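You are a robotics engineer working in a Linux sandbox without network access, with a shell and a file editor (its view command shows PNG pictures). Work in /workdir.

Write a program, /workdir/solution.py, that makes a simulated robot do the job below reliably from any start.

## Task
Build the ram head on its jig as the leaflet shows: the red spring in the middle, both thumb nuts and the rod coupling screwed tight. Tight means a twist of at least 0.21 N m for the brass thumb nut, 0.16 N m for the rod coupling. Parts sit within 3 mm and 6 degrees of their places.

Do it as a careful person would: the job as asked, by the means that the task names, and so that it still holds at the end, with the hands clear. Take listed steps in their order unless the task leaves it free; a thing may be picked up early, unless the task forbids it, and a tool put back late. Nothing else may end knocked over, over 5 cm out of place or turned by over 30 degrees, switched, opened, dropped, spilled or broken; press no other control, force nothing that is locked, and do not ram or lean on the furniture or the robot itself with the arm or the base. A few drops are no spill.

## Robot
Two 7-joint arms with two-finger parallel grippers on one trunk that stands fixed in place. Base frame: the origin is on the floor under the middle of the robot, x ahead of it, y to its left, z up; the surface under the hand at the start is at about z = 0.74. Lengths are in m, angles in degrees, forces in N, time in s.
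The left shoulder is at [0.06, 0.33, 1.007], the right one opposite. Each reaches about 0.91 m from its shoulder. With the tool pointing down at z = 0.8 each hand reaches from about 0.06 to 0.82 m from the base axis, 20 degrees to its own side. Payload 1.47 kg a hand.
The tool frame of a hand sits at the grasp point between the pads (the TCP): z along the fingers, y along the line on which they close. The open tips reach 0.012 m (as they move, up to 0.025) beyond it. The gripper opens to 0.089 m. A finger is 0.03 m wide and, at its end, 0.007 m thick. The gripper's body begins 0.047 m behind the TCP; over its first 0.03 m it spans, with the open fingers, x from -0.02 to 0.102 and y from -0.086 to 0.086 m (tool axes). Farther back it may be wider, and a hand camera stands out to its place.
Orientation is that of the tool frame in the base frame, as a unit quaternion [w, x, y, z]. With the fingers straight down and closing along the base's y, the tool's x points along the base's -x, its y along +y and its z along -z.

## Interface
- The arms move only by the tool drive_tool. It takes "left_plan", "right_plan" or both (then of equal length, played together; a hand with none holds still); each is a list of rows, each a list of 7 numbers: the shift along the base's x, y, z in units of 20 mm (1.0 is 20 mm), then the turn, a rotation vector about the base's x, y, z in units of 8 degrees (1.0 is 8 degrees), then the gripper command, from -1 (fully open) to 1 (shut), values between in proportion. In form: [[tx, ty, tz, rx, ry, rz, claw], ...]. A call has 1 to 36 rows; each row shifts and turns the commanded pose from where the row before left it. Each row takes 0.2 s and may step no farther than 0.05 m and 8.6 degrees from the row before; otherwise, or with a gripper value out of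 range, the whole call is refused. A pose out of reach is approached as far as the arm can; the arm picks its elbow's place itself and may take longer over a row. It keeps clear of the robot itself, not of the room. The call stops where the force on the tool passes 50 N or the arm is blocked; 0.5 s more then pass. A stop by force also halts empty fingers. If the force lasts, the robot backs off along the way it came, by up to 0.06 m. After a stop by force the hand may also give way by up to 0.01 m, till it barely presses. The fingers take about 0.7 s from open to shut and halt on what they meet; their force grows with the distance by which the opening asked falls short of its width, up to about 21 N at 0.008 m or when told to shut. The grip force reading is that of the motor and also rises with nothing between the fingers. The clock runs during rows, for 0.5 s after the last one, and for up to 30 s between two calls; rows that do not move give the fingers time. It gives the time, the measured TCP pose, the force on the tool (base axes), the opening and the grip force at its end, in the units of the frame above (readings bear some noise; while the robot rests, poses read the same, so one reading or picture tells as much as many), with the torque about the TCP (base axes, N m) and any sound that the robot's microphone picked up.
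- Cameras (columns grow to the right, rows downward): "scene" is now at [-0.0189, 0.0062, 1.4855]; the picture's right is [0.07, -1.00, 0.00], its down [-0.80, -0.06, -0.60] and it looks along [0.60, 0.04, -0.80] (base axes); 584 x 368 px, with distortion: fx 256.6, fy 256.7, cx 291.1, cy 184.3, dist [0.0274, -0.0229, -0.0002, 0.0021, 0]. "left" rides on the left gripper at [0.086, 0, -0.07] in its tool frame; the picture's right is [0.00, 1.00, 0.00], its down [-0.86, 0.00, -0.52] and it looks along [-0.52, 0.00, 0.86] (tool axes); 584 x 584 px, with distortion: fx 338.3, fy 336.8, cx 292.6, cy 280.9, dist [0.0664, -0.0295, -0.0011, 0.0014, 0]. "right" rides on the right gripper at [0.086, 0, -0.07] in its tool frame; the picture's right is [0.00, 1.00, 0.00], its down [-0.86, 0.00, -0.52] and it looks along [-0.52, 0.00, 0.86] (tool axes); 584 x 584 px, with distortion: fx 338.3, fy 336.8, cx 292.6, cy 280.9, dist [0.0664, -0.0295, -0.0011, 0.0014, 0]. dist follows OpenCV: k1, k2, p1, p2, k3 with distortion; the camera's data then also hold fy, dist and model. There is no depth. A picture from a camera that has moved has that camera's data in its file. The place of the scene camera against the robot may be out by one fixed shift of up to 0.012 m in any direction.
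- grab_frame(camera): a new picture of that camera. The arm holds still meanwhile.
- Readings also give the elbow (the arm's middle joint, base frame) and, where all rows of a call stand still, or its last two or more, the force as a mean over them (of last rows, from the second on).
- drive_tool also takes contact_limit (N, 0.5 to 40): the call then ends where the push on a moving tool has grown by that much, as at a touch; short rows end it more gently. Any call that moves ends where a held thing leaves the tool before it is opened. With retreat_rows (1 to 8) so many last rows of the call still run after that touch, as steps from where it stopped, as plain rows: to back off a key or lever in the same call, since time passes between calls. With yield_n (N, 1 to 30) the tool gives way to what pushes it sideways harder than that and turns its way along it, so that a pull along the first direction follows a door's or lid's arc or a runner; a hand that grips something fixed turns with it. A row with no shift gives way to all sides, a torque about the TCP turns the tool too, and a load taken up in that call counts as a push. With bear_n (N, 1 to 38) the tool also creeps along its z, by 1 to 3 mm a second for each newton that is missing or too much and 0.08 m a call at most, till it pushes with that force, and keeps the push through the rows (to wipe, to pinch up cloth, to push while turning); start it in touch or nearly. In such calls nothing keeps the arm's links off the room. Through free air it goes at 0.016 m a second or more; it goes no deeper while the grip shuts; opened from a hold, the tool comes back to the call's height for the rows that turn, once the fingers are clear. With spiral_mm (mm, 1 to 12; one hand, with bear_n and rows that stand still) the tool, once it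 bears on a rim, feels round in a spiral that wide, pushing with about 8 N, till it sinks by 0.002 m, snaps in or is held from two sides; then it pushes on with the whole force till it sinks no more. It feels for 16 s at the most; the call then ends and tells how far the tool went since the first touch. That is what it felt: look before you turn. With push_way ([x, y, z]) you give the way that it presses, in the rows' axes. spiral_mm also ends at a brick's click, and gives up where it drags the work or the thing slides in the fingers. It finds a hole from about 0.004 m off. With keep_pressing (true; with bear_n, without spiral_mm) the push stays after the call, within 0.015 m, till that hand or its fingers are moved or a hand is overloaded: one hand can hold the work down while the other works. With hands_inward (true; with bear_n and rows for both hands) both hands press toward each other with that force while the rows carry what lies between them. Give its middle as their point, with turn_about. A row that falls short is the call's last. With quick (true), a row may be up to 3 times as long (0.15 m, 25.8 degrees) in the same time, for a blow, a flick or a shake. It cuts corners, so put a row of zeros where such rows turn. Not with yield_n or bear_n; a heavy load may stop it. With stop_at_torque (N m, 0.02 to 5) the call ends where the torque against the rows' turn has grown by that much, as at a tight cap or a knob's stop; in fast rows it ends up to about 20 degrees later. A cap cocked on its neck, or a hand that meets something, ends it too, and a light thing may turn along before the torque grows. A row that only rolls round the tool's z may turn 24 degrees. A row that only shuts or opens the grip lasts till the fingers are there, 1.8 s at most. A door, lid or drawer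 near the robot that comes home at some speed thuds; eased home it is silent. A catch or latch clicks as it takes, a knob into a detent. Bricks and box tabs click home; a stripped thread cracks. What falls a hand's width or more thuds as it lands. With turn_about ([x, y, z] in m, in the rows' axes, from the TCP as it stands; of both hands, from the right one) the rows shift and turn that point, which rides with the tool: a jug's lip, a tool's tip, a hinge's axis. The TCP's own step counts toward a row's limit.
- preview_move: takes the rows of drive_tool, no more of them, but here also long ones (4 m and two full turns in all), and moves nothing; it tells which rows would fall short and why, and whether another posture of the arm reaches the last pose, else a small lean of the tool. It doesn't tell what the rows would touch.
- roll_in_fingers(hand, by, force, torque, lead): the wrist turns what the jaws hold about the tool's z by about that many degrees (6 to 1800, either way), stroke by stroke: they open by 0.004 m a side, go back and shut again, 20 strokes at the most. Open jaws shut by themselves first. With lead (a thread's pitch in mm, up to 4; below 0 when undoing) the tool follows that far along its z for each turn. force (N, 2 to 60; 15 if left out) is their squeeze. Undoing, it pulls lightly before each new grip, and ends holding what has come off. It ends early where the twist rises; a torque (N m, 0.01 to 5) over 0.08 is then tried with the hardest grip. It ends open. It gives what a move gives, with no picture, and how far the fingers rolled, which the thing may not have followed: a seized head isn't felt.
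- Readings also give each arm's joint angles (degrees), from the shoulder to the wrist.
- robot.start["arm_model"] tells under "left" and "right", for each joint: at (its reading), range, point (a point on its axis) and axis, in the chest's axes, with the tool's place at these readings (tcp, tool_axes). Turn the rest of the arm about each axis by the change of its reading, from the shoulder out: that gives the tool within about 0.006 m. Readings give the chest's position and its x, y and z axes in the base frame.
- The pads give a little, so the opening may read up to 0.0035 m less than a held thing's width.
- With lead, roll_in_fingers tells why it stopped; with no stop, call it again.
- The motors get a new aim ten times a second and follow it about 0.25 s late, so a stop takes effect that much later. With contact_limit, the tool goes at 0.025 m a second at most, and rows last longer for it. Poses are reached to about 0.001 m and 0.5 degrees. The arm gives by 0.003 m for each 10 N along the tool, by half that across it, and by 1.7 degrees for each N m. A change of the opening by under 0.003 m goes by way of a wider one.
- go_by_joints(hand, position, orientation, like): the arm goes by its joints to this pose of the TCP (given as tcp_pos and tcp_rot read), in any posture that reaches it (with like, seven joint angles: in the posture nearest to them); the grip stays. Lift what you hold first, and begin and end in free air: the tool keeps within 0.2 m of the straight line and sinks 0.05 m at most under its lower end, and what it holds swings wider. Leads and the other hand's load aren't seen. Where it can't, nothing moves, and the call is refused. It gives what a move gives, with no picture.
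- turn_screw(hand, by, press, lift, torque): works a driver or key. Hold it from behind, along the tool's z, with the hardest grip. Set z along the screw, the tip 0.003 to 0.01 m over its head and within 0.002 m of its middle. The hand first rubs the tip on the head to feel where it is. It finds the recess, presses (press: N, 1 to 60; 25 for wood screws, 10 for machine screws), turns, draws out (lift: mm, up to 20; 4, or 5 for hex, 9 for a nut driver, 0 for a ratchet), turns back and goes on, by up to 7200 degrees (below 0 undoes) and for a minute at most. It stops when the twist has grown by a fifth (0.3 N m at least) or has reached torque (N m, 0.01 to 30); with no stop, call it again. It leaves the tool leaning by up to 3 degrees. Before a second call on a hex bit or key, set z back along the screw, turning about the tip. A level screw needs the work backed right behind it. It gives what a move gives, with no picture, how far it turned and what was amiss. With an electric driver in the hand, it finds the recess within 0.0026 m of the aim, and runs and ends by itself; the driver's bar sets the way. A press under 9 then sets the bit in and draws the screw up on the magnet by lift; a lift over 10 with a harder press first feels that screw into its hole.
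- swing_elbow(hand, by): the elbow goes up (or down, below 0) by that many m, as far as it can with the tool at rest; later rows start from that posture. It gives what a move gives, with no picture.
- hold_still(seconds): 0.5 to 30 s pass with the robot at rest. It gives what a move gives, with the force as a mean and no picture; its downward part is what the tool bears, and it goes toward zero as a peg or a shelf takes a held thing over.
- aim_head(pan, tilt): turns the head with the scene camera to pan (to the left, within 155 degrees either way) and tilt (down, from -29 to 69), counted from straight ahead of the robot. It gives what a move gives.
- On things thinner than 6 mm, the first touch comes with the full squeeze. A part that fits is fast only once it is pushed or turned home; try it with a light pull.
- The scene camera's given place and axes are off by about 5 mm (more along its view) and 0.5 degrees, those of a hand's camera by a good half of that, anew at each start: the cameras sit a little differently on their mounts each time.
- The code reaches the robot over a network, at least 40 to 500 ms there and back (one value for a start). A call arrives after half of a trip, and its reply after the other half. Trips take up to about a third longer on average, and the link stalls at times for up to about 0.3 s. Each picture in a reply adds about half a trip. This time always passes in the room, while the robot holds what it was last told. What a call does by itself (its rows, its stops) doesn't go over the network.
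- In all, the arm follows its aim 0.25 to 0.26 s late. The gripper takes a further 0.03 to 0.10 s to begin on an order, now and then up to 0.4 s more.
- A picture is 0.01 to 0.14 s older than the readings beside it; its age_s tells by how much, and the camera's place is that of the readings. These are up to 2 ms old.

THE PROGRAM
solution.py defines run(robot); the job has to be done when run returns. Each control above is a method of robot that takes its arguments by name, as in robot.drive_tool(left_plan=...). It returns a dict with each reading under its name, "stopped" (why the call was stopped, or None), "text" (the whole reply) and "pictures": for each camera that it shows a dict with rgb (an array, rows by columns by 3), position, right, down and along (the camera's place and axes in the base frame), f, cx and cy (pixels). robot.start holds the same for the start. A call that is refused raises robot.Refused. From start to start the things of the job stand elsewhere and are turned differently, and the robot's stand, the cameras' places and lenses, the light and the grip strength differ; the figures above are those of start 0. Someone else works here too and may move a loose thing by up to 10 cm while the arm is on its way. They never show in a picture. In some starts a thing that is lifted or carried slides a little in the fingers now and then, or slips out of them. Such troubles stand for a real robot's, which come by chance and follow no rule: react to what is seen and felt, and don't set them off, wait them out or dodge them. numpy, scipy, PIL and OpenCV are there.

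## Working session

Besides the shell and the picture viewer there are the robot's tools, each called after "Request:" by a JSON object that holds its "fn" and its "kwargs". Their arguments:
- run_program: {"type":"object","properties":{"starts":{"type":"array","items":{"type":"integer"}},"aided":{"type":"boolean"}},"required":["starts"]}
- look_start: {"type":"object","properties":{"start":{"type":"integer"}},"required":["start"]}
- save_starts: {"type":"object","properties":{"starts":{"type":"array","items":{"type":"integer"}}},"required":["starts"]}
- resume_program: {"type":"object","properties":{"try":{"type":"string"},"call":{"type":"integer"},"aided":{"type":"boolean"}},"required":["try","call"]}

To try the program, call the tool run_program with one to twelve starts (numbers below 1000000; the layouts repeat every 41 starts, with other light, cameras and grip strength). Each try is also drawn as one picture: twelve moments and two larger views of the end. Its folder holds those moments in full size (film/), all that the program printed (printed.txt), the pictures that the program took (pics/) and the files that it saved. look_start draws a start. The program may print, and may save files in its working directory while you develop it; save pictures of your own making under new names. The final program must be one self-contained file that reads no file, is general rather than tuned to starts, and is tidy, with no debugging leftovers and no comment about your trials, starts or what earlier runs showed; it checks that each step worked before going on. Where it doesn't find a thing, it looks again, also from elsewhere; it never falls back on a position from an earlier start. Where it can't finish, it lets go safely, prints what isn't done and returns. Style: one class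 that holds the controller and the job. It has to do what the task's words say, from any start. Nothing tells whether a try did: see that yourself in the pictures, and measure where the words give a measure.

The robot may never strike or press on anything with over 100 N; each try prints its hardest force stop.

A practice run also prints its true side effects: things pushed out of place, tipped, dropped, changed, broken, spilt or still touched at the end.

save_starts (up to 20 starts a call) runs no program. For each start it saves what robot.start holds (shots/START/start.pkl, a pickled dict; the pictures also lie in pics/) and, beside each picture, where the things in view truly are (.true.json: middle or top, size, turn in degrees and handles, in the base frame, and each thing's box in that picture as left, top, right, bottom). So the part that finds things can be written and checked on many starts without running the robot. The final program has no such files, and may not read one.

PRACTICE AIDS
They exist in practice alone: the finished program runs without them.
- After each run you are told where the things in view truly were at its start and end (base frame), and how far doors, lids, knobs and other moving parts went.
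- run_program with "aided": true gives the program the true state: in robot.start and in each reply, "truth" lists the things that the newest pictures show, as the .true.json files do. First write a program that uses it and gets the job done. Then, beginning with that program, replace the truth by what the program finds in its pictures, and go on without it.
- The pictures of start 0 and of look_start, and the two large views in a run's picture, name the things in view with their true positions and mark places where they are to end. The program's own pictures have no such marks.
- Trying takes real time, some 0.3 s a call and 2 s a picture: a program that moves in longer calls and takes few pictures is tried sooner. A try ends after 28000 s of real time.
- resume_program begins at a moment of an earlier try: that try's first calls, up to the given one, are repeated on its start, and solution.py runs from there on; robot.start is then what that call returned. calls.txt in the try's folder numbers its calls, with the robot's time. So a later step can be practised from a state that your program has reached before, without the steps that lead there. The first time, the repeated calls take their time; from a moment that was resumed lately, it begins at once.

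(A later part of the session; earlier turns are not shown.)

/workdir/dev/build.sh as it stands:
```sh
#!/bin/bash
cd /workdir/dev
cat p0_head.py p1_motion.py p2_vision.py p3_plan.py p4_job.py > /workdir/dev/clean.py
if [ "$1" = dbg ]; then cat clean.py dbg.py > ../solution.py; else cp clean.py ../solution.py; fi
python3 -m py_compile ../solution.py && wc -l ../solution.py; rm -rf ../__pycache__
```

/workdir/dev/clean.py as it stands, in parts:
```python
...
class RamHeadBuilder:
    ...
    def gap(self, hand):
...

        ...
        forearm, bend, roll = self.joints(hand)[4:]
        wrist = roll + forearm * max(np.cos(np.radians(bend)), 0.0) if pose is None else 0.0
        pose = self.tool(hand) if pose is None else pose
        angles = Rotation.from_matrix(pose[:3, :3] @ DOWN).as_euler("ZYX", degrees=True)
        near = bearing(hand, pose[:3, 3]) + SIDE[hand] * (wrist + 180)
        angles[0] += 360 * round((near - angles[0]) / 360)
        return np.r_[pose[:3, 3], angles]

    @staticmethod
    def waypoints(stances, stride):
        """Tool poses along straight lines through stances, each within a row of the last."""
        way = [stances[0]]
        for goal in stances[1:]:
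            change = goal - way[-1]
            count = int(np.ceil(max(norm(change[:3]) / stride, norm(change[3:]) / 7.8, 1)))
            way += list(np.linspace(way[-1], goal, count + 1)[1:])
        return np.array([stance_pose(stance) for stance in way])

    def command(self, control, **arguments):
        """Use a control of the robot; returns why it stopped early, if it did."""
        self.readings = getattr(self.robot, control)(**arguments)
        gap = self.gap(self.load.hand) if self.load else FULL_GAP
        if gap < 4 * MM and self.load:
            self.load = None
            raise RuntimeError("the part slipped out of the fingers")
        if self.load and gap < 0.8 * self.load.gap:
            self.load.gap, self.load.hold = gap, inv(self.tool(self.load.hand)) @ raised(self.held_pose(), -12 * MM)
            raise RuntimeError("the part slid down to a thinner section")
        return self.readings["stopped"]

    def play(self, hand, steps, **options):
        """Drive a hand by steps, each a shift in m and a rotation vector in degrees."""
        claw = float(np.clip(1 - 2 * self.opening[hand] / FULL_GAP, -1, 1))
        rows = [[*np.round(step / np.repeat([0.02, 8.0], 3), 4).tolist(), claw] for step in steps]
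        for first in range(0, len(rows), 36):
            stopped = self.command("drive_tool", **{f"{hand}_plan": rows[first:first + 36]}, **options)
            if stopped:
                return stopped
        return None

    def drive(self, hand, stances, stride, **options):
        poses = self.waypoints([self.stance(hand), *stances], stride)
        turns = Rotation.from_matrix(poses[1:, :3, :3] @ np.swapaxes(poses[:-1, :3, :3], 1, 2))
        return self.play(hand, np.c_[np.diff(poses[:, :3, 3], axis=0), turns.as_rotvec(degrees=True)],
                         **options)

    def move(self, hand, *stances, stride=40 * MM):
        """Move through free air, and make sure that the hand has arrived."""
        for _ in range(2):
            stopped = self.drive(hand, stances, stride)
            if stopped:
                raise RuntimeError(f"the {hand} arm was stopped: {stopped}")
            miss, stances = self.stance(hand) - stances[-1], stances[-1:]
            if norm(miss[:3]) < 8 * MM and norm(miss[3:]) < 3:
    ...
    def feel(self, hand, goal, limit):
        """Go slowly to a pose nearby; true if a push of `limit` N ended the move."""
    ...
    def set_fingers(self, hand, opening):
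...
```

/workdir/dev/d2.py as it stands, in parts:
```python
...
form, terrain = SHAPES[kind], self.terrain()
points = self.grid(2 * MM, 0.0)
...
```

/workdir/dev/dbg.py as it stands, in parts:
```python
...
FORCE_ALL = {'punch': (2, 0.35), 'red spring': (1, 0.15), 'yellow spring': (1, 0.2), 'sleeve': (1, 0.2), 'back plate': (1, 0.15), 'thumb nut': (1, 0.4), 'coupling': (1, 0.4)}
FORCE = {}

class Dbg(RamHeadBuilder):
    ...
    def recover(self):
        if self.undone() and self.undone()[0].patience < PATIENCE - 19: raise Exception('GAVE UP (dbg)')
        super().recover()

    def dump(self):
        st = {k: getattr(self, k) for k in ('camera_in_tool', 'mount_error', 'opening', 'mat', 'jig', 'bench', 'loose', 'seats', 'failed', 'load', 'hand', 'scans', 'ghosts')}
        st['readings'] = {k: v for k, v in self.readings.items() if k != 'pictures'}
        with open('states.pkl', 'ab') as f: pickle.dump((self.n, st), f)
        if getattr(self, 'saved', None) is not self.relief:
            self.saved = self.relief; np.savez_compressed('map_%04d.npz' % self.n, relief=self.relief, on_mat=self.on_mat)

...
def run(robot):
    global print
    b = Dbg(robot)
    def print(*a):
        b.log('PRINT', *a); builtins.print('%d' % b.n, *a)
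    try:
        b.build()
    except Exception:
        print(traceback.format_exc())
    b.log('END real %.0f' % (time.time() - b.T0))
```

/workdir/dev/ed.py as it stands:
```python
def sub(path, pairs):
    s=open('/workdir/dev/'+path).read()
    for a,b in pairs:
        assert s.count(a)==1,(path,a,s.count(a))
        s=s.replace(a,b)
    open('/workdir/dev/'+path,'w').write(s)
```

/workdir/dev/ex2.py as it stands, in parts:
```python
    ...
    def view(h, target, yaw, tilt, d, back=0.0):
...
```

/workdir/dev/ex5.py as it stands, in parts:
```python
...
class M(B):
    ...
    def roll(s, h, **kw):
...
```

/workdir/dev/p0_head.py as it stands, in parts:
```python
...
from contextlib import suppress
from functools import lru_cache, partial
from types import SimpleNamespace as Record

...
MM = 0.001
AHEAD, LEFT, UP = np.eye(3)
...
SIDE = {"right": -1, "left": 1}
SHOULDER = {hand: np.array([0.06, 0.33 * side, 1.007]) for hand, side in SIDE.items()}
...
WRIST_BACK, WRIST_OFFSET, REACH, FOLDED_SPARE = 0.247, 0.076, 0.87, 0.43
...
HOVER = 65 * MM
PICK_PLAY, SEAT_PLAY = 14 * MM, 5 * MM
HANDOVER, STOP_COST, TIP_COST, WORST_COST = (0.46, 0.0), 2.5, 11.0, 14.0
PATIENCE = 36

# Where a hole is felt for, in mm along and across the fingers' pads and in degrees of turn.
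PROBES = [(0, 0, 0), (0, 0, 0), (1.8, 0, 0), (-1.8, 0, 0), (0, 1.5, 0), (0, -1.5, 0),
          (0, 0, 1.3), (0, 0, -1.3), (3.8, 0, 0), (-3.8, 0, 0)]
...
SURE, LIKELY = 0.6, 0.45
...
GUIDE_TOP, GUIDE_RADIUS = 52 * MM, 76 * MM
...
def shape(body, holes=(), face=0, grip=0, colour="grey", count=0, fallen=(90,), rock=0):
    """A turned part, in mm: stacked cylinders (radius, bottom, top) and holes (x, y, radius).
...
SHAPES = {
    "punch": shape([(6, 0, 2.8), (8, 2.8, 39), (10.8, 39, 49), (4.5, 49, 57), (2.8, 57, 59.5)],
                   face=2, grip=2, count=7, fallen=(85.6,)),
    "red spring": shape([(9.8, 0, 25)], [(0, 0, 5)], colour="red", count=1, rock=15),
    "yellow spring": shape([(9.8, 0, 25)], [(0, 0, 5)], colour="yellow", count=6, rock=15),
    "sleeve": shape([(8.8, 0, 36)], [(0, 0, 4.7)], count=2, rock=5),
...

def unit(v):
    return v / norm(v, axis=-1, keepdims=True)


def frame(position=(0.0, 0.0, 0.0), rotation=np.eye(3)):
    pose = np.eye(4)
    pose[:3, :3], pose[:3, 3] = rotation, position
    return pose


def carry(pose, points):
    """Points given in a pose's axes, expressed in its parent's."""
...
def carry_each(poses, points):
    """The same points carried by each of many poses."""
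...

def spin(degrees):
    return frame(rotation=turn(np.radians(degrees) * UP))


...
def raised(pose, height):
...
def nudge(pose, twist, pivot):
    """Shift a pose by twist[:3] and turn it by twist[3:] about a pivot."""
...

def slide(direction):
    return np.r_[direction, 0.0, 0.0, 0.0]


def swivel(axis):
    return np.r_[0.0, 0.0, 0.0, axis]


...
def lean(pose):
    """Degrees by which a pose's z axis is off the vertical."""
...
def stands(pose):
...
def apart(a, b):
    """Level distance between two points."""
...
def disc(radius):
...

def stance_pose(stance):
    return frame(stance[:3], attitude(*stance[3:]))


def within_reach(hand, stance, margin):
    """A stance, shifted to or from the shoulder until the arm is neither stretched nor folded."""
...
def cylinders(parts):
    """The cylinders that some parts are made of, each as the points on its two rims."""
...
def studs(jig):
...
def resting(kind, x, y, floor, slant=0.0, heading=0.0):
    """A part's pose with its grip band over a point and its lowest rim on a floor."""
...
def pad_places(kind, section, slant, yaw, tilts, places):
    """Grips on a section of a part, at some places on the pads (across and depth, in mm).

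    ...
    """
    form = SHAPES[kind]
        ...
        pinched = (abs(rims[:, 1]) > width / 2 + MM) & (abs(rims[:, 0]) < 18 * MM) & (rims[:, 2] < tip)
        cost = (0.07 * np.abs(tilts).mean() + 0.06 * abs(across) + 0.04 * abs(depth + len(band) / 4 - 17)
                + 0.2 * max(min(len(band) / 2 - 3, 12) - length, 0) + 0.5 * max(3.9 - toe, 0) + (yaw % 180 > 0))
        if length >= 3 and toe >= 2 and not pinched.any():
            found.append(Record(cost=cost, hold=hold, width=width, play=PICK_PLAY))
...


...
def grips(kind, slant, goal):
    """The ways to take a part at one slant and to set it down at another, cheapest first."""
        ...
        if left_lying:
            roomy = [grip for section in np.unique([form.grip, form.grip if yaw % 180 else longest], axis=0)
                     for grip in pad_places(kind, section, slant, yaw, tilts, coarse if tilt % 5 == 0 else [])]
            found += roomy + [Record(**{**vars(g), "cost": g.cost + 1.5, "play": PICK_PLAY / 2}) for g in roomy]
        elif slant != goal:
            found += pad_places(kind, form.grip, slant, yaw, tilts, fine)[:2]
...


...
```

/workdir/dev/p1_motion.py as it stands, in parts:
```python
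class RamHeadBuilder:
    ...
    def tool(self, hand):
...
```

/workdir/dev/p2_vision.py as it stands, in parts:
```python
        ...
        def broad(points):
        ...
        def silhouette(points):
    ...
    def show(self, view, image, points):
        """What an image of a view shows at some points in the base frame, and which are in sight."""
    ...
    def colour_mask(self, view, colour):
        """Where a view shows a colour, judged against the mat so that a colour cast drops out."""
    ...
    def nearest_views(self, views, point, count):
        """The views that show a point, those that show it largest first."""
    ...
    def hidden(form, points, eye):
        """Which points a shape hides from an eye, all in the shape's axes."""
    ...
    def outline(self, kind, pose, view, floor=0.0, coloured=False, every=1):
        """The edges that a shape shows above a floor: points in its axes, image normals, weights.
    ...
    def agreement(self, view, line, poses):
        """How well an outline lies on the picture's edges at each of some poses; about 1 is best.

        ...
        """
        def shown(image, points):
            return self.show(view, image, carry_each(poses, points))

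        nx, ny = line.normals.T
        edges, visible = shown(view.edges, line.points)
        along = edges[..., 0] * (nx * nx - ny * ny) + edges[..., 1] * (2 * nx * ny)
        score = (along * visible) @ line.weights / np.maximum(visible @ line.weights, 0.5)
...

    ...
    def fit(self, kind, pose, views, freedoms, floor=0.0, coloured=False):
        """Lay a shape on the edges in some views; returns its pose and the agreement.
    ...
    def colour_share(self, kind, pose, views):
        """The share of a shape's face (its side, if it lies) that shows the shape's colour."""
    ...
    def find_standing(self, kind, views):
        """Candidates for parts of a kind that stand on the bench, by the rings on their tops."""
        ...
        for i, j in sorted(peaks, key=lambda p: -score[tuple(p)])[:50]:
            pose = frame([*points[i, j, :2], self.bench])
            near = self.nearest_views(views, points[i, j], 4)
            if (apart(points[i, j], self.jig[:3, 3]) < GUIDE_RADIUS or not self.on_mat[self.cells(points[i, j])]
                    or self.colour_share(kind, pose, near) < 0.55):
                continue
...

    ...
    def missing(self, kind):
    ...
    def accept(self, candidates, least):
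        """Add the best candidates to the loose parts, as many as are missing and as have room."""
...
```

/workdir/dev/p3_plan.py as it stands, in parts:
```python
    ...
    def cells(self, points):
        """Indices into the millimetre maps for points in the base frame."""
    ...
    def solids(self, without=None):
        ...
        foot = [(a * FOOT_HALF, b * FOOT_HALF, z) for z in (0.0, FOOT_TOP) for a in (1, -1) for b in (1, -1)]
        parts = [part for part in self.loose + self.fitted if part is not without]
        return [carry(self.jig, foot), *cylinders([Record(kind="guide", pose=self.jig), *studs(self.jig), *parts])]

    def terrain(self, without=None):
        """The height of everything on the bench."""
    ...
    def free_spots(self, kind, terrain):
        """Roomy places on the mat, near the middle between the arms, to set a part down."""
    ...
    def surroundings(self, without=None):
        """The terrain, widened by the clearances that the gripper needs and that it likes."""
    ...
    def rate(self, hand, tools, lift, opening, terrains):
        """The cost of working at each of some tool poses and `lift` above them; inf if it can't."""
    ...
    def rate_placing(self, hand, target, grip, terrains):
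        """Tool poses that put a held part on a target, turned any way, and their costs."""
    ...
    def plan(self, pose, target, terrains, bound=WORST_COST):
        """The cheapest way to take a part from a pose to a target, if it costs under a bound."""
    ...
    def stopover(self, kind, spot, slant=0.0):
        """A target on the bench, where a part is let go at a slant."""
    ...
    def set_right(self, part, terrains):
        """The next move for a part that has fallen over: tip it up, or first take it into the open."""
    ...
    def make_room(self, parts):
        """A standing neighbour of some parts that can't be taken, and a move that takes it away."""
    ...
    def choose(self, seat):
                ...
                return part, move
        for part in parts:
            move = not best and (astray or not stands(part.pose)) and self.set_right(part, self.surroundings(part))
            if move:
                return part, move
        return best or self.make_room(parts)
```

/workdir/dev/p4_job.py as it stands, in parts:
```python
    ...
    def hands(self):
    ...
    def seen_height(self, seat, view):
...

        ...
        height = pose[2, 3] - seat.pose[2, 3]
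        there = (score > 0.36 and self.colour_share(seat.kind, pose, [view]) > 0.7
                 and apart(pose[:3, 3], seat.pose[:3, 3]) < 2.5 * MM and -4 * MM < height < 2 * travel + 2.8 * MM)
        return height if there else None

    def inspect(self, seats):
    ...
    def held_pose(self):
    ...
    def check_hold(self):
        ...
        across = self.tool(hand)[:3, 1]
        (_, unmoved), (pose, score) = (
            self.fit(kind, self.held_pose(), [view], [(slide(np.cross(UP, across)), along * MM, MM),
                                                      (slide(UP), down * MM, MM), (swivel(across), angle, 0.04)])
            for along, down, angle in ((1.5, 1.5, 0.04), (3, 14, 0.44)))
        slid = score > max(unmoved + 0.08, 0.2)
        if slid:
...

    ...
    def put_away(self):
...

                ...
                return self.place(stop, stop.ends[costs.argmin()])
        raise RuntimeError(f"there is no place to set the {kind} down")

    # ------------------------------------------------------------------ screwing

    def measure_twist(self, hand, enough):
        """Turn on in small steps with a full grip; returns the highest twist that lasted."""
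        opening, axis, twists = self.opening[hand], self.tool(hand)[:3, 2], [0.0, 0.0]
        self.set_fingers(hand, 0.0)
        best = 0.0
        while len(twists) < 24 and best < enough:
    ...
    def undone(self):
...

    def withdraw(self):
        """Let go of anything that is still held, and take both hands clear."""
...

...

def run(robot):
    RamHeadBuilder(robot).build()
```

```bash
cd /workdir/dev; cp -r /workdir/dev /workdir/dev_bak019; awk 'length>110{print FILENAME":"FNR": "length": "$0}' p0_head.py p1_motion.py p2_vision.py p3_plan.py p4_job.py; python3 -m pyflakes clean.py 2>&1 | head
```

```text
p0_head.py:311: 111:     slants = {0, *form.fallen, *range(0, int(steepest) + 20, 18 if form.fallen else 8)} - {90} | {*form.fallen}
p0_head.py:313: 131:             for heading in np.linspace(0, 360, 1 + int(np.sin(np.radians(slant)) * max(form.height, 25 * MM) / (1.3 * MM)), False)]
p0_head.py:334: 114:     width, middle, band = 2 * section[0], section[1:].mean() * UP, np.arange(*section[1:], 0.5 * MM)[:, None] * UP
p0_head.py:351: 112:                 + 0.2 * max(min(len(band) / 2 - 3, 12) - length, 0) + 0.5 * max(3.9 - toe, 0) + (yaw % 180 > 0))
p0_head.py:371: 111:                      for grip in pad_places(kind, section, slant, yaw, tilts, coarse if tilt % 5 == 0 else [])]
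p0_head.py:372: 112:             found += roomy + [Record(**{**vars(g), "cost": g.cost + 1.5, "play": PICK_PLAY / 2}) for g in roomy]
p1_motion.py:72: 116:             self.load.gap, self.load.hold = gap, inv(self.tool(self.load.hand)) @ raised(self.held_pose(), -12 * MM)
p1_motion.py:114: 118:             self.move(hand, *[within_reach(hand, start + lift * np.eye(6)[2], 0.0) for lift in lifts], stride=22 * MM)
p1_motion.py:126: 111:         ground = np.maximum(cv2.dilate(self.terrain(), disc(12)), self.bench + SHAPES["punch"].height + 4 * MM)
p2_vision.py:39: 118:             cv2.fillConvexPoly(clear, silhouette(points), broad(points) * (view.pose[2, 3] - points[:, 2].max() + MM))
p2_vision.py:168: 113:         table = table[~self.hidden(form, table[:, :3], eye) & (carry(pose, table[:, :3])[:, 2] > floor)][::every]
p2_vision.py:197: 118:             mask, visible = (np.split(a, 2, axis=1) for a in shown(self.colour_mask(view, line.colour), line.patches))
p2_vision.py:198: 118:             inside, outside = ((m * v).sum(1) / np.maximum(v.sum(1), 0.5 * v.shape[1]) for m, v in zip(mask, visible))
p2_vision.py:235: 111:             return [self.outline(kind, nudge(pose, amounts @ basis, pivot), v, floor, coloured) for v in views]
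p2_vision.py:422: 124:         shifted = np.array([frame([x, y, 0.0]) @ pose for x, y in itertools.product(np.arange(-2, 3) * 0.7 * MM, repeat=2)])
p2_vision.py:423: 118:         score = np.mean([self.agreement(v, self.outline(kind, pose, v, coloured=True), shifted).max() for v in views])
p2_vision.py:437: 112:             if (apart(points[i, j], self.jig[:3, 3]) < GUIDE_RADIUS or not self.on_mat[self.cells(points[i, j])]
p2_vision.py:454: 111:         blurred = [Record(**{**vars(v), "edges": 1.6 * cv2.GaussianBlur(v.edges, (0, 0), 1.4)}) for v in views]
p3_plan.py:25: 115:         return [carry(self.jig, foot), *cylinders([Record(kind="guide", pose=self.jig), *studs(self.jig), *parts])]
p3_plan.py:50: 113:         self.on_mat &= np.min([norm(points - shoulder[:2], axis=2) for shoulder in SHOULDER.values()], 0) < REACH
p3_plan.py:107: 119:         for grip, hand in itertools.product(grips(target.kind, round(lean(pose)), round(lean(target.ends[0]))), hands):
p3_plan.py:130: 112:         return Record(kind=kind, ends=ends, lift=HOVER, play=PICK_PLAY, filled=False, keyed=False, on_jig=False)
p3_plan.py:148: 125:             best = self.plan(pose, self.stopover(kind, spot, slant), terrains, best.cost - 0.3 if best else TIP_COST) or best
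p3_plan.py:170: 115:         others = [other for other in self.loose if stands(other.pose) and all(other is not part for part in parts)]
p3_plan.py:198: 115:             move = not best and (astray or not stands(part.pose)) and self.set_right(part, self.surroundings(part))
p4_job.py:66: 121:             self.accept([part for kind in kinds if self.missing(kind) for part in self.find_standing(kind, views)], SURE)
p4_job.py:98: 114:                  and apart(pose[:3, 3], seat.pose[:3, 3]) < 2.5 * MM and -4 * MM < height < 2 * travel + 2.8 * MM)
p4_job.py:172: 113:                                                       (slide(UP), down * MM, MM), (swivel(across), angle, 0.04)])
p4_job.py:199: 117:             aim = nudge(end, np.r_[MM * (x * np.cross(UP, across) + y * across), np.radians(angle) * UP], end[:3, 3])
p4_job.py:221: 117:             if target.on_jig and self.rate(hand, tool[None], target.lift, opening, self.surroundings())[0] == np.inf:
p4_job.py:243: 111:         for past, slant, spot in itertools.product((0.0, 25 * MM), slants, self.free_spots(kind, terrains[0])):
p4_job.py:245: 115:             costs = self.rate_placing(self.load.hand, stop, self.load, [terrain - past for terrain in terrains])[1]
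python3.13: No module named pyflakes
```

```bash
cd /workdir/dev; cat > /tmp/e2.py <<'EOF'
from ed import sub
sub('p0_head.py',[
('''def frame(position=(0.0, 0.0, 0.0), rotation=np.eye(3)):
    pose = np.eye(4)''','''def frame(position=(0.0, 0.0, 0.0), rotation=np.eye(3)):
    """A pose as a 4 x 4 matrix."""
    pose = np.eye(4)'''),
('''def spin(degrees):
    return''','''def spin(degrees):
    """A pose turned about the vertical."""
    return'''),
('''def slide(direction):
    return''','''def slide(direction):
    """The twist that shifts along a direction."""
    return'''),
('''def swivel(axis):
    return''','''def swivel(axis):
    """The twist that turns about an axis."""
    return'''),
('''def stance_pose(stance):
    return''','''def stance_pose(stance):
    """The tool pose for a stance, which is x, y, z, yaw, tilt and roll."""
    return'''),
('''    slants = {0, *form.fallen, *range(0, int(steepest) + 20, 18 if form.fallen else 8)} - {90} | {*form.fallen}
    return [resting(kind, 0.0, 0.0, 0.0, slant, heading) for slant in sorted(slants) if slant <= 180
            for heading in np.linspace(0, 360, 1 + int(np.sin(np.radians(slant)) * max(form.height, 25 * MM) / (1.3 * MM)), False)]
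''','''    propped = set(range(0, min(int(steepest) + 20, 181), 18 if form.fallen else 8)) - {90}
    poses = []
    for slant in sorted(propped | set(form.fallen)):
        span = np.sin(np.radians(slant)) * max(form.height, 25 * MM)
        headings = np.linspace(0, 360, 1 + int(span / (1.3 * MM)), endpoint=False)
        poses += [resting(kind, 0.0, 0.0, 0.0, slant, heading) for heading in headings]
    return poses
'''),
('''    width, middle, band = 2 * section[0], section[1:].mean() * UP, np.arange(*section[1:], 0.5 * MM)[:, None] * UP
''','''    width, middle = 2 * section[0], section[1:].mean() * UP
    band = np.arange(*section[1:], 0.5 * MM)[:, None] * UP
'''),
('''        cost = (0.07 * np.abs(tilts).mean() + 0.06 * abs(across) + 0.04 * abs(depth + len(band) / 4 - 17)
                + 0.2 * max(min(len(band) / 2 - 3, 12) - length, 0) + 0.5 * max(3.9 - toe, 0) + (yaw % 180 > 0))
''','''        off_centre = 0.06 * abs(across) + 0.04 * abs(depth + len(band) / 4 - 17)
        scant = 0.2 * max(min(len(band) / 2 - 3, 12) - length, 0) + 0.5 * max(3.9 - toe, 0)
        cost = 0.07 * np.abs(tilts).mean() + off_centre + scant + (yaw % 180 > 0)
'''),
('''            roomy = [grip for section in np.unique([form.grip, form.grip if yaw % 180 else longest], axis=0)
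                     for grip in pad_places(kind, section, slant, yaw, tilts, coarse if tilt % 5 == 0 else [])]
            found += roomy + [Record(**{**vars(g), "cost": g.cost + 1.5, "play": PICK_PLAY / 2}) for g in roomy]
''','''            sections = np.unique([form.grip, form.grip if yaw % 180 else longest], axis=0)
            roomy = [grip for section in sections if tilt % 5 == 0
                     for grip in pad_places(kind, section, slant, yaw, tilts, coarse)]
            found += roomy + [changed(grip, cost=grip.cost + 1.5, play=PICK_PLAY / 2) for grip in roomy]
'''),
('''def unit(v):
''','''def changed(record, **changes):
    """A copy of a record with some fields replaced."""
    return Record(**{**vars(record), **changes})


def unit(v):
'''),
])
sub('p1_motion.py',[
('''            self.load.gap, self.load.hold = gap, inv(self.tool(self.load.hand)) @ raised(self.held_pose(), -12 * MM)
''','''            self.load.gap = gap
            self.load.hold = inv(self.tool(self.load.hand)) @ raised(self.held_pose(), -12 * MM)
'''),
('''            self.move(hand, *[within_reach(hand, start + lift * np.eye(6)[2], 0.0) for lift in lifts], stride=22 * MM)
''','''            way = [within_reach(hand, start + slide(lift * UP), 0.0) for lift in lifts]
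            self.move(hand, *way, stride=22 * MM)
'''),
('''        ground = np.maximum(cv2.dilate(self.terrain(), disc(12)), self.bench + SHAPES["punch"].height + 4 * MM)
''','''        tallest = self.bench + SHAPES["punch"].height + 4 * MM
        ground = np.maximum(cv2.dilate(self.terrain(), disc(12)), tallest)
'''),
])
sub('p2_vision.py',[
('''            cv2.fillConvexPoly(clear, silhouette(points), broad(points) * (view.pose[2, 3] - points[:, 2].max() + MM))
''','''            depth = view.pose[2, 3] - points[:, 2].max() + MM if broad(points) else 0.0
            cv2.fillConvexPoly(clear, silhouette(points), depth)
'''),
('''        table = table[~self.hidden(form, table[:, :3], eye) & (carry(pose, table[:, :3])[:, 2] > floor)][::every]
''','''        shows = ~self.hidden(form, table[:, :3], eye) & (carry(pose, table[:, :3])[:, 2] > floor)
        table = table[shows][::every]
'''),
('''        def shown(image, points):
            return self.show(view, image, carry_each(poses, points))

        nx, ny = line.normals.T
        edges, visible = shown(view.edges, line.points)
''','''        nx, ny = line.normals.T
        edges, visible = self.show(view, view.edges, carry_each(poses, line.points))
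'''),
('''            mask, visible = (np.split(a, 2, axis=1) for a in shown(self.colour_mask(view, line.colour), line.patches))
            inside, outside = ((m * v).sum(1) / np.maximum(v.sum(1), 0.5 * v.shape[1]) for m, v in zip(mask, visible))
''','''            shown = self.show(view, self.colour_mask(view, line.colour), carry_each(poses, line.patches))
            mask, visible = (np.array(np.split(values, 2, axis=1)) for values in shown)
            inside, outside = (mask * visible).sum(2) / np.maximum(visible.sum(2), 0.5 * visible.shape[2])
'''),
('''            return [self.outline(kind, nudge(pose, amounts @ basis, pivot), v, floor, coloured) for v in views]
''','''            moved = nudge(pose, amounts @ basis, pivot)
            return [self.outline(kind, moved, v, floor, coloured) for v in views]
'''),
('''        shifted = np.array([frame([x, y, 0.0]) @ pose for x, y in itertools.product(np.arange(-2, 3) * 0.7 * MM, repeat=2)])
        score = np.mean([self.agreement(v, self.outline(kind, pose, v, coloured=True), shifted).max() for v in views])
''','''        shifts = itertools.product(np.arange(-2, 3) * 0.7 * MM, repeat=2)
        shifted = np.array([frame([x, y, 0.0]) @ pose for x, y in shifts])
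        score = np.mean([self.agreement(v, self.outline(kind, pose, v, coloured=True), shifted).max()
                         for v in views])
'''),
('''            pose = frame([*points[i, j, :2], self.bench])
            near = self.nearest_views(views, points[i, j], 4)
            if (apart(points[i, j], self.jig[:3, 3]) < GUIDE_RADIUS or not self.on_mat[self.cells(points[i, j])]
''','''            point = points[i, j]
            pose, near = frame([*point[:2], self.bench]), self.nearest_views(views, point, 4)
            if (apart(point, self.jig[:3, 3]) < GUIDE_RADIUS or not self.on_mat[self.cells(point)]
'''),
('''        blurred = [Record(**{**vars(v), "edges": 1.6 * cv2.GaussianBlur(v.edges, (0, 0), 1.4)}) for v in views]
''','''        blurred = [changed(v, edges=1.6 * cv2.GaussianBlur(v.edges, (0, 0), 1.4)) for v in views]
'''),
])
sub('p3_plan.py',[
('''        parts = [part for part in self.loose + self.fitted if part is not without]
        return [carry(self.jig, foot), *cylinders([Record(kind="guide", pose=self.jig), *studs(self.jig), *parts])]
''','''        fixed = [Record(kind="guide", pose=self.jig), *studs(self.jig)]
        parts = [part for part in self.loose + self.fitted if part is not without]
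        return [carry(self.jig, foot), *cylinders(fixed + parts)]
'''),
('''        self.on_mat &= np.min([norm(points - shoulder[:2], axis=2) for shoulder in SHOULDER.values()], 0) < REACH
''','''        self.on_mat &= np.min([norm(points - SHOULDER[hand][:2], axis=2) for hand in SIDE], 0) < REACH
'''),
('''        for grip, hand in itertools.product(grips(target.kind, round(lean(pose)), round(lean(target.ends[0]))), hands):
''','''        ways = grips(target.kind, round(lean(pose)), round(lean(target.ends[0])))
        for grip, hand in itertools.product(ways, hands):
'''),
('''        return Record(kind=kind, ends=ends, lift=HOVER, play=PICK_PLAY, filled=False, keyed=False, on_jig=False)
''','''        return Record(kind=kind, ends=ends, lift=HOVER, play=PICK_PLAY,
                      filled=False, keyed=False, on_jig=False)
'''),
('''            best = self.plan(pose, self.stopover(kind, spot, slant), terrains, best.cost - 0.3 if best else TIP_COST) or best
''','''            bound = best.cost - 0.3 if best else TIP_COST
            best = self.plan(pose, self.stopover(kind, spot, slant), terrains, bound) or best
'''),
('''        others = [other for other in self.loose if stands(other.pose) and all(other is not part for part in parts)]
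''','''        others = [other for other in self.loose
                  if stands(other.pose) and all(other is not part for part in parts)]
'''),
('''        for part in parts:
            move = not best and (astray or not stands(part.pose)) and self.set_right(part, self.surroundings(part))
            if move:
                return part, move
        return best or self.make_room(parts)
''','''        if best:
            return best
        for part in parts:
            move = (astray or not stands(part.pose)) and self.set_right(part, self.surroundings(part))
            if move:
                return part, move
        return self.make_room(parts)
'''),
])
sub('p4_job.py',[
('''            self.accept([part for kind in kinds if self.missing(kind) for part in self.find_standing(kind, views)], SURE)
''','''            lost = [kind for kind in kinds if self.missing(kind)]
            self.accept([part for kind in lost for part in self.find_standing(kind, views)], SURE)
'''),
('''        there = (score > 0.36 and self.colour_share(seat.kind, pose, [view]) > 0.7
                 and apart(pose[:3, 3], seat.pose[:3, 3]) < 2.5 * MM and -4 * MM < height < 2 * travel + 2.8 * MM)
        return height if there else None
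''','''        shown = score > 0.36 and self.colour_share(seat.kind, pose, [view]) > 0.7
        seated = apart(pose[:3, 3], seat.pose[:3, 3]) < 2.5 * MM and -4 * MM < height < 2 * travel + 2.8 * MM
        return height if shown and seated else None
'''),
('''        (_, unmoved), (pose, score) = (
            self.fit(kind, self.held_pose(), [view], [(slide(np.cross(UP, across)), along * MM, MM),
                                                      (slide(UP), down * MM, MM), (swivel(across), angle, 0.04)])
            for along, down, angle in ((1.5, 1.5, 0.04), (3, 14, 0.44)))
''','''
        def fit_within(along, down, angle):
            return self.fit(kind, self.held_pose(), [view], [
                (slide(np.cross(UP, across)), along, MM), (slide(UP), down, MM), (swivel(across), angle, 0.04)])

        _, unmoved = fit_within(1.5 * MM, 1.5 * MM, 0.04)
        pose, score = fit_within(3 * MM, 14 * MM, 0.44)
'''),
('''            aim = nudge(end, np.r_[MM * (x * np.cross(UP, across) + y * across), np.radians(angle) * UP], end[:3, 3])
''','''            shift = MM * (x * np.cross(UP, across) + y * across)
            aim = nudge(end, np.r_[shift, np.radians(angle) * UP], end[:3, 3])
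'''),
('''            if target.on_jig and self.rate(hand, tool[None], target.lift, opening, self.surroundings())[0] == np.inf:
''','''            cost = self.rate(hand, tool[None], target.lift, opening, self.surroundings())[0]
            if target.on_jig and cost == np.inf:
'''),
('''        for past, slant, spot in itertools.product((0.0, 25 * MM), slants, self.free_spots(kind, terrains[0])):
            stop = self.stopover(kind, spot, slant)
            costs = self.rate_placing(self.load.hand, stop, self.load, [terrain - past for terrain in terrains])[1]
''','''        spots = self.free_spots(kind, terrains[0])
        for past, slant, spot in itertools.product((0.0, 25 * MM), slants, spots):
            stop = self.stopover(kind, spot, slant)
            _, costs = self.rate_placing(self.load.hand, stop, self.load, [t - past for t in terrains])
'''),
])
EOF
PYTHONPATH=. python3 /tmp/e2.py; ./build.sh dbg; awk 'length>110{print FILENAME":"FNR": "length": "$0}' p?_*.py
cat > /tmp/cmp.py <<'EOF'
import numpy as np
def load(d):
    g={}; exec(''.join(open(d+'/%s.py'%p).read() for p in ('p0_head','p1_motion','p2_vision','p3_plan','p4_job')),g); return g
a,b=load('/workdir/dev_bak019'),load('/workdir/dev')
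for k in a['PARTS']:
    print(k,len(a['attitudes'](k)),np.allclose(a['attitudes'](k),b['attitudes'](k)),end=' ')
    for s,t in ((0,0),(90,90),(90,15),(180,105)):
        x,y=a['grips'](k,s,t),b['grips'](k,s,t); print(len(x)==len(y) and np.allclose([g.cost for g in x],[g.cost for g in y]),end=' ')
    print()
EOF
python3 /tmp/cmp.py; python3 a8.py x C,D
```

```text
1812 ../solution.py
p4_job.py:174: 112:                 (slide(np.cross(UP, across)), along, MM), (slide(UP), down, MM), (swivel(across), angle, 0.04)])
punch 171 True True True True True 
red spring 93 True True True True True 
yellow spring 93 True True True True True 
sleeve 132 True True True True True 
back plate 90 True True True True True 
thumb nut 128 True True True True True 
coupling 199 True True True True True 
   C red spring 5s 0.88*2 L86 | 0.86*1 L90 | 0.86*1 L83 | 0.86*2 L94 | 0.86*1 L90
   D yellow spring 5s 1.01*3 L30 | 0.99*3 L26 | 0.98*1 L24 | 0.95*1 L18 | 0.95*2 L17
```

```bash
cd /workdir/dev; cat > /tmp/e3.py <<'EOF'
from ed import sub
s=open('p4_job.py').read()
i=s.index('    def withdraw(self):'); j=s.index('def run(robot):')
s=s[:i]+'''    @staticmethod
    def attempt(action, *arguments):
        """Do something; true if it worked, and otherwise what went wrong is printed."""
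        try:
            action(*arguments)
        except Exception as trouble:
            print(f"Setback: {trouble}")
            return False
        return True

    def withdraw(self):
        """Let go of anything that is still held, and take both hands clear."""
        for release in (self.put_away, self.put_down):
            if self.load:
                self.attempt(release)
        for hand in self.hands():
            self.attempt(self.park, hand)

    def build(self):
        """Fill the seats in the leaflet's order, recovering from setbacks as long as it helps."""
        for _ in range(SURVEYS):
            sure = self.attempt(self.survey)
            if self.seats:
                break
        while self.undone() and self.undone()[0].patience > 0:
            self.undone()[0].patience -= 1 if sure else 3
            sure = (sure or self.attempt(self.recover)) and self.attempt(self.advance)
        self.withdraw()
        left = [f"{seat.kind} ({'not tight' if seat.filled else 'not fitted'})" for seat in self.undone()]
        if not self.seats:
            print("Not done: the jig and the back plate could not be located, so nothing was built.")
        elif left:
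            print(f"Not done: {', '.join(left)}.")
        else:
            print("The ram head is built.")


'''+s[j:]
open('p4_job.py','w').write(s)
sub('p4_job.py',[
('''        raise RuntimeError(f"there is no place to set the {kind} down")
''','''        raise RuntimeError(f"there is no place to set the {kind} down")

    def put_down(self):
        """Lower the held part straight down until it touches something, and let go."""
        hand, height = self.load.hand, self.held_pose()[2, 3] - self.bench
        self.load = None
        self.feel(hand, raised(self.tool(hand), -height), 4)
        self.set_fingers(hand, self.gap(hand) + PICK_PLAY)
'''),
('''            return self.fit(kind, self.held_pose(), [view], [
                (slide(np.cross(UP, across)), along, MM), (slide(UP), down, MM), (swivel(across), angle, 0.04)])
''','''            freedoms = [(slide(np.cross(UP, across)), along, MM), (slide(UP), down, MM)]
            return self.fit(kind, self.held_pose(), [view], freedoms + [(swivel(across), angle, 0.04)])
'''),
])
sub('p0_head.py',[
("from functools import lru_cache, partial\n","from functools import lru_cache\n"),
('''HANDOVER, STOP_COST, TIP_COST, WORST_COST = (0.46, 0.0), 2.5, 11.0, 14.0
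PATIENCE = 36
''','''HANDOVER, STOP_COST, TIP_COST, WORST_COST = (0.46, 0.0), 2.5, 11.0, 14.0

# How often the bench is surveyed for the jig, and how many moves may be spent on one seat.
SURVEYS, PATIENCE = 3, 36
'''),
])
sub('dbg.py',[("raise Exception('GAVE UP (dbg)')","raise KeyboardInterrupt('GAVE UP (dbg)')"),
("    except Exception:\n        print(traceback","    except (Exception, KeyboardInterrupt):\n        print(traceback"),
("    def dump(self):","""    def attempt(self, action, *a):
        def f():
            try: action(*a)
            except RuntimeError: raise
            except Exception:
                print('BUG', traceback.format_exc()); raise
        return super().attempt(f)

    def dump(self):"""),
("FORCE = {}","FORCE = FORCE_ALL")])
EOF
PYTHONPATH=. python3 /tmp/e3.py; grep -n partial p?_*.py; ./build.sh dbg
```

```text
1827 ../solution.py
```

Request:
{"fn": "run_program", "kwargs": {"starts": [84,85,89,90,97,100], "aided": true}}

```text
start 84: the program ran to its end; ended at 1657 s after 859 calls; force stops 0; side effects: none; picture: runs/020_start84/film.png
truly, at the start (base frame, m): ram punch middle [0.494, 0.237, 0.77], turned 85.0 degrees; red spring middle [0.538, -0.118, 0.752], turned -113.0 degrees; ram punch middle [0.653, 0.191, 0.75], turned 29.0 degrees; yellow spring middle [0.633, -0.276, 0.752], turned -128.0 degrees; ram punch middle [0.579, 0.164, 0.77], turned 73.0 degrees; yellow spring middle [0.698, -0.072, 0.752], turned -103.0 degrees; ram punch middle [0.653, 0.424, 0.774], turned 24.0 degrees; yellow spring middle [0.795, -0.066, 0.752], turned -61.0 degrees; ram punch middle [0.575, 0.031, 0.77], turned -39.0 degrees; yellow spring middle [0.713, -0.128, 0.752], turned -75.0 degrees; ram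 punch middle [0.561, 0.105, 0.77], turned 62.0 degrees; yellow spring middle [0.646, -0.082, 0.752], turned -103.0 degrees; yellow spring middle [0.622, -0.147, 0.752], turned -106.0 degrees; ram back plate middle [0.818, 0.275, 0.76], turned -79.0 degrees; spacer sleeve middle [0.515, 0.173, 0.758], turned 64.0 degrees; spacer sleeve middle [0.581, -0.34, 0.758], turned 121.0 degrees
truly, at the end (base frame, m): ram back plate middle [0.711, 0.07, 0.848], turned -90.0 degrees; brass thumb nut middle [0.71, 0.008, 0.85], turned -71.0 degrees; brass thumb nut middle [0.702, -0.093, 0.748], turned 163.0 degrees; rod coupling middle [0.717, -0.282, 0.757], turned -51.0 degrees; mug middle [1.03, -0.38, 0.787], turned -50.0 degrees
225 Setback: the part slipped out of the fingers
468 Setback: the part slipped out of the fingers
645 Setback: the part slipped out of the fingers
706 Setback: no grip was found for screwing the thumb nut
743 Setback: no grip was found for screwing the thumb nut
781 Setback: no grip was found for screwing the thumb nut
821 Setback: no grip was found for screwing the thumb nut
859 Setback: no grip was found for screwing the thumb nut
859 Traceback (most recent call last):
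  File "solution.py", line 1824, in run
    b.build()
    ~~~~~~~^^
  File "solution.py", line 1641, in build
    sure = (sure or self.attempt(self.recover)) and self.attempt(self.advance)
                    ~~~~~~~~~~~~^^^^^^^^^^^^^^
  File "solution.py", line 1792, in attempt
    return super().attempt(f)
           ~~~~~~~~~~~~~~~^^^
  File "solution.py", line 1619, in attempt
    action(*arguments)
    ~~~~~~^^^^^^^^^^^^
  File "solution.py", line 1788, in f
    try: action(*a)
         ~~~~~~^^^^
  File "solution.py", line 1783, in recover
    if self.undone() and self.undone()[0].patience < PATIENCE - 19: raise KeyboardInterrupt('GAVE UP (dbg)')
                                                                    ^^^^^^^^^^^^^^^^^^^^^^^^^^^^^^^^^^^^^^^^
KeyboardInterrupt: GAVE UP (dbg)

start 85: the program ran to its end; ended at 2188 s after 903 calls; force stops 0; side effects: none; picture: runs/020_start85/film.png
truly, at the start (base frame, m): ram punch middle [0.684, 0.123, 0.77], turned -161.0 degrees; red spring middle [0.589, -0.371, 0.752], turned -58.0 degrees; ram punch middle [0.74, 0.129, 0.77], turned 64.0 degrees; yellow spring middle [0.495, -0.355, 0.752], turned -74.0 degrees; ram punch middle [0.472, 0.057, 0.77], turned -138.0 degrees; yellow spring middle [0.66, -0.199, 0.752], turned -92.0 degrees; ram punch middle [0.372, 0.001, 0.77], turned 17.0 degrees; yellow spring middle [0.551, -0.174, 0.752], turned -97.0 degrees; ram punch middle [0.408, 0.273, 0.77], turned -6.0 degrees; yellow spring middle [0.701, -0.251, 0.752], turned -93.0 degrees; ram punch middle [0.725, 0.077, 0.77], turned 148.0 degrees; yellow spring middle [0.429, -0.068, 0.752], turned -70.0 degrees; ram punch middle [0.586, 0.1, 0.77], turned -97.0 degrees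; yellow spring middle [0.447, -0.197, 0.752], turned 97.0 degrees; ram back plate middle [0.732, 0.292, 0.76], turned -104.0 degrees; spacer sleeve middle [0.716, -0.023, 0.758], turned -149.0 degrees
truly, at the end (base frame, m): ram back plate middle [0.61, -0.03, 0.848], turned -90.0 degrees; spacer sleeve middle [0.725, -0.072, 0.749], turned -30.0 degrees; brass thumb nut middle [0.61, 0.032, 0.842], turned -25.0 degrees; brass thumb nut middle [0.61, -0.092, 0.843], turned -75.0 degrees; rod coupling middle [0.61, -0.03, 0.873], turned -99.0 degrees
74 Setback: the part slipped out of the fingers
133 Setback: the left arm fell short of its goal
283 Setback: the part slipped out of the fingers
362 Setback: the right arm fell short of its goal
731 Setback: the part slipped out of the fingers
903 The ram head is built.

start 89: the program ran to its end; ended at 2114 s after 1087 calls; force stops 0; side effects: none; picture: runs/020_start89/film.png
truly, at the start (base frame, m): ram punch middle [0.457, 0.134, 0.77], turned 139.0 degrees; red spring middle [0.503, -0.281, 0.752], turned -104.0 degrees; ram punch middle [0.783, 0.317, 0.77], turned 32.0 degrees; yellow spring middle [0.73, -0.465, 0.752], turned -80.0 degrees; ram punch middle [0.61, -0.189, 0.77], turned 11.0 degrees; yellow spring middle [0.588, -0.112, 0.752], turned -99.0 degrees; ram punch middle [0.609, -0.064, 0.77], turned 49.0 degrees; yellow spring middle [0.669, -0.266, 0.752], turned -110.0 degrees; ram punch middle [0.413, 0.182, 0.77], turned 106.0 degrees; yellow spring middle [0.681, -0.361, 0.752], turned -127.0 degrees; ram punch middle [0.581, 0.019, 0.77], turned 162.0 degrees; yellow spring middle [0.548, -0.153, 0.752], turned -77.0 degrees; ram punch middle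 [0.73, 0.312, 0.77], turned 24.0 degrees; yellow spring middle [0.572, -0.29, 0.752], turned -168.0 degrees; ram back plate middle [0.793, 0.166, 0.76], turned -171.0 degrees; spacer sleeve middle [0.662, -0.445, 0.758], turned 48.0 degrees
truly, at the end (base frame, m): ram punch middle [0.689, -0.044, 0.783], turned 77.0 degrees; ram punch middle [0.669, -0.08, 0.783], turned 33.0 degrees; ram back plate middle [0.709, -0.08, 0.848], turned 90.0 degrees; brass thumb nut middle [0.45, 0.005, 0.754], turned 139.0 degrees
92 Setback: the part slipped out of the fingers
185 Setback: the part slipped out of the fingers
405 Setback: the part slipped out of the fingers
447 Setback: the red spring is not where it was seen
625 Setback: the fingers did not shut on the yellow spring
680 Setback: the part slipped out of the fingers
868 Setback: the part slipped out of the fingers
932 Setback: the thumb nut is not where it was seen
980 Setback: the fingers did not shut on the thumb nut
1031 Setback: the fingers did not shut on the thumb nut
1087 Setback: the fingers did not shut on the thumb nut
1087 Traceback (most recent call last):
  File "solution.py", line 1824, in run
    b.build()
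    ~~~~~~~^^
  File "solution.py", line 1641, in build
    sure = (sure or self.attempt(self.recover)) and self.attempt(self.advance)
                    ~~~~~~~~~~~~^^^^^^^^^^^^^^
  File "solution.py", line 1792, in attempt
    return super().attempt(f)
           ~~~~~~~~~~~~~~~^^^
  File "solution.py", line 1619, in attempt
    action(*arguments)
    ~~~~~~^^^^^^^^^^^^
  File "solution.py", line 1788, in f
    try: action(*a)
         ~~~~~~^^^^
  File "solution.py", line 1783, in recover
    if self.undone() and self.undone()[0].patience < PATIENCE - 19: raise KeyboardInterrupt('GAVE UP (dbg)')
                                                                    ^^^^^^^^^^^^^^^^^^^^^^^^^^^^^^^^^^^^^^^^
KeyboardInterrupt: GAVE UP (dbg)

start 90: the program ran to its end; ended at 3071 s after 1225 calls; force stops 0; side effects: none; picture: runs/020_start90/film.png
truly, at the start (base frame, m): ram punch middle [0.656, 0.176, 0.77], turned -57.0 degrees; red spring middle [0.616, -0.387, 0.752], turned -172.0 degrees; ram punch middle [0.845, -0.086, 0.77], turned 108.0 degrees; yellow spring middle [0.657, -0.549, 0.752], turned -144.0 degrees; ram punch middle [0.479, 0.015, 0.77], turned -108.0 degrees; yellow spring middle [0.71, -0.235, 0.752], turned -92.0 degrees; ram punch middle [0.536, -0.034, 0.77], turned -163.0 degrees; yellow spring middle [0.6, -0.269, 0.752], turned -86.0 degrees; ram punch middle [0.647, 0.221, 0.77], turned -173.0 degrees; yellow spring middle [0.575, -0.351, 0.752], turned -77.0 degrees; ram punch middle [0.628, 0.312, 0.77], turned 105.0 degrees; yellow spring middle [0.477, -0.205, 0.752], turned -63.0 degrees; ram punch middle [0.544, -0.081, 0.77], turned 88.0 degrees; yellow spring middle [0.424, -0.158, 0.752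], turned -74.0 degrees; ram back plate middle [0.774, 0.127, 0.76], turned 78.0 degrees; spacer sleeve middle [0.401, -0.229, 0.758], turned 32.0 degrees
truly, at the end (base frame, m): ram back plate middle [0.66, -0.079, 0.848], turned 90.0 degrees; brass thumb nut middle [0.66, -0.142, 0.843], turned -76.0 degrees; brass thumb nut middle [0.66, -0.018, 0.843], turned -178.0 degrees; rod coupling middle [0.66, -0.079, 0.874], turned 79.0 degrees
74 Setback: the part slipped out of the fingers
267 Setback: the punch would not go down at its place
407 Setback: the part slipped out of the fingers
557 Setback: the part slipped out of the fingers
716 Setback: the part slipped out of the fingers
897 Setback: the part slipped out of the fingers
970 Setback: the part slipped out of the fingers
1074 Setback: the part slipped out of the fingers
1225 The ram head is built.

start 97: the program ran to its end; ended at 3883 s after 1780 calls; force stops 0; side effects: none; picture: runs/020_start97/film.png
truly, at the start (base frame, m): ram punch middle [0.349, 0.173, 0.77], turned 125.0 degrees; red spring middle [0.593, -0.392, 0.752], turned -108.0 degrees; ram punch middle [0.428, 0.174, 0.77], turned 138.0 degrees; yellow spring middle [0.492, -0.349, 0.752], turned -112.0 degrees; ram punch middle [0.433, 0.322, 0.77], turned -156.0 degrees; yellow spring middle [0.568, -0.234, 0.752], turned -108.0 degrees; ram punch middle [0.518, 0.038, 0.75], turned -4.0 degrees; yellow spring middle [0.556, -0.289, 0.752], turned -90.0 degrees; ram punch middle [0.501, 0.353, 0.77], turned 135.0 degrees; yellow spring middle [0.679, -0.279, 0.752], turned -62.0 degrees; ram punch middle [0.454, -0.059, 0.77], turned -5.0 degrees; yellow spring middle [0.502, -0.123, 0.752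], turned -88.0 degrees; ram punch middle [0.718, 0.29, 0.77], turned -172.0 degrees; yellow spring middle [0.491, -0.286, 0.752], turned -115.0 degrees; ram back plate middle [0.698, 0.143, 0.76], turned 166.0 degrees; spacer sleeve middle [0.659, -0.431, 0.758], turned 120.0 degrees
truly, at the end (base frame, m): ram back plate middle [0.609, -0.08, 0.848], turned 90.0 degrees; brass thumb nut middle [0.61, -0.142, 0.843], turned 13.0 degrees; brass thumb nut middle [0.61, -0.018, 0.843], turned -128.0 degrees; rod coupling middle [0.609, -0.08, 0.874], turned -60.0 degrees
150 Setback: the part slipped out of the fingers
254 Setback: the part slipped out of the fingers
371 Setback: the part slipped out of the fingers
577 Setback: the part slipped out of the fingers
649 Setback: the yellow spring is not where it was seen
722 Setback: the yellow spring is not where it was seen
796 Setback: the yellow spring is not where it was seen
871 Setback: the yellow spring is not where it was seen
1067 Setback: the part slipped out of the fingers
1159 Setback: the part slipped out of the fingers
1308 Setback: the part slipped out of the fingers
1355 Setback: the part slipped out of the fingers
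1519 Setback: the part slid down to a thinner section
1520 Setback: the part slipped out of the fingers
1652 Setback: the part slipped out of the fingers
1780 The ram head is built.

start 100: the program ran to its end; ended at 3309 s after 1337 calls; force stops 0; side effects: none; picture: runs/020_start100/film.png
truly, at the start (base frame, m): ram punch middle [0.345, 0.235, 0.77], turned 175.0 degrees; red spring middle [0.415, -0.43, 0.752], turned 142.0 degrees; ram punch middle [0.556, 0.242, 0.77], turned -28.0 degrees; yellow spring middle [0.519, -0.503, 0.752], turned -81.0 degrees; ram punch middle [0.569, 0.318, 0.77], turned 21.0 degrees; yellow spring middle [0.661, -0.277, 0.752], turned -94.0 degrees; ram punch middle [0.487, -0.097, 0.75], turned 94.0 degrees; yellow spring middle [0.55, -0.303, 0.752], turned -109.0 degrees; ram punch middle [0.477, 0.132, 0.77], turned -152.0 degrees; yellow spring middle [0.657, -0.389, 0.752], turned -103.0 degrees; ram punch middle [0.451, -0.053, 0.77], turned -41.0 degrees; yellow spring middle [0.488, -0.279, 0.752], turned -83.0 degrees; ram punch middle [0.672, 0.28, 0.77], turned -14.0 degrees; yellow spring middle [0.399, -0.285, 0.752], turned -112.0 degrees; ram back plate middle [0.714, 0.087, 0.76], turned -90.0 degrees; spacer sleeve middle [0.611, -0.396, 0.758], turned -145.0 degrees
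truly, at the end (base frame, m): ram back plate middle [0.609, -0.13, 0.848], turned -90.0 degrees; brass thumb nut middle [0.61, -0.068, 0.843], turned -117.0 degrees; brass thumb nut middle [0.61, -0.192, 0.843], turned 116.0 degrees; rod coupling middle [0.627, -0.744, 0.755], turned 64.0 degrees
95 Setback: the part slipped out of the fingers
165 Setback: the part slipped out of the fingers
601 Setback: the part slipped out of the fingers
716 Setback: the part slipped out of the fingers
835 Setback: the part slipped out of the fingers
915 Setback: no loose coupling was found
996 Setback: no loose coupling was found
1077 Setback: no loose coupling was found
1157 Setback: no loose coupling was found
1246 Setback: no loose coupling was found
1337 Setback: no way was found to bring a coupling to its seat
1337 Traceback (most recent call last):
  File "solution.py", line 1824, in run
    b.build()
    ~~~~~~~^^
  File "solution.py", line 1641, in build
    sure = (sure or self.attempt(self.recover)) and self.attempt(self.advance)
                    ~~~~~~~~~~~~^^^^^^^^^^^^^^
  File "solution.py", line 1792, in attempt
    return super().attempt(f)
           ~~~~~~~~~~~~~~~^^^
  File "solution.py", line 1619, in attempt
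    action(*arguments)
    ~~~~~~^^^^^^^^^^^^
  File "solution.py", line 1788, in f
    try: action(*a)
         ~~~~~~^^^^
  File "solution.py", line 1783, in recover
    if self.undone() and self.undone()[0].patience < PATIENCE - 19: raise KeyboardInterrupt('GAVE UP (dbg)')
                                                                    ^^^^^^^^^^^^^^^^^^^^^^^^^^^^^^^^^^^^^^^^
KeyboardInterrupt: GAVE UP (dbg)
```

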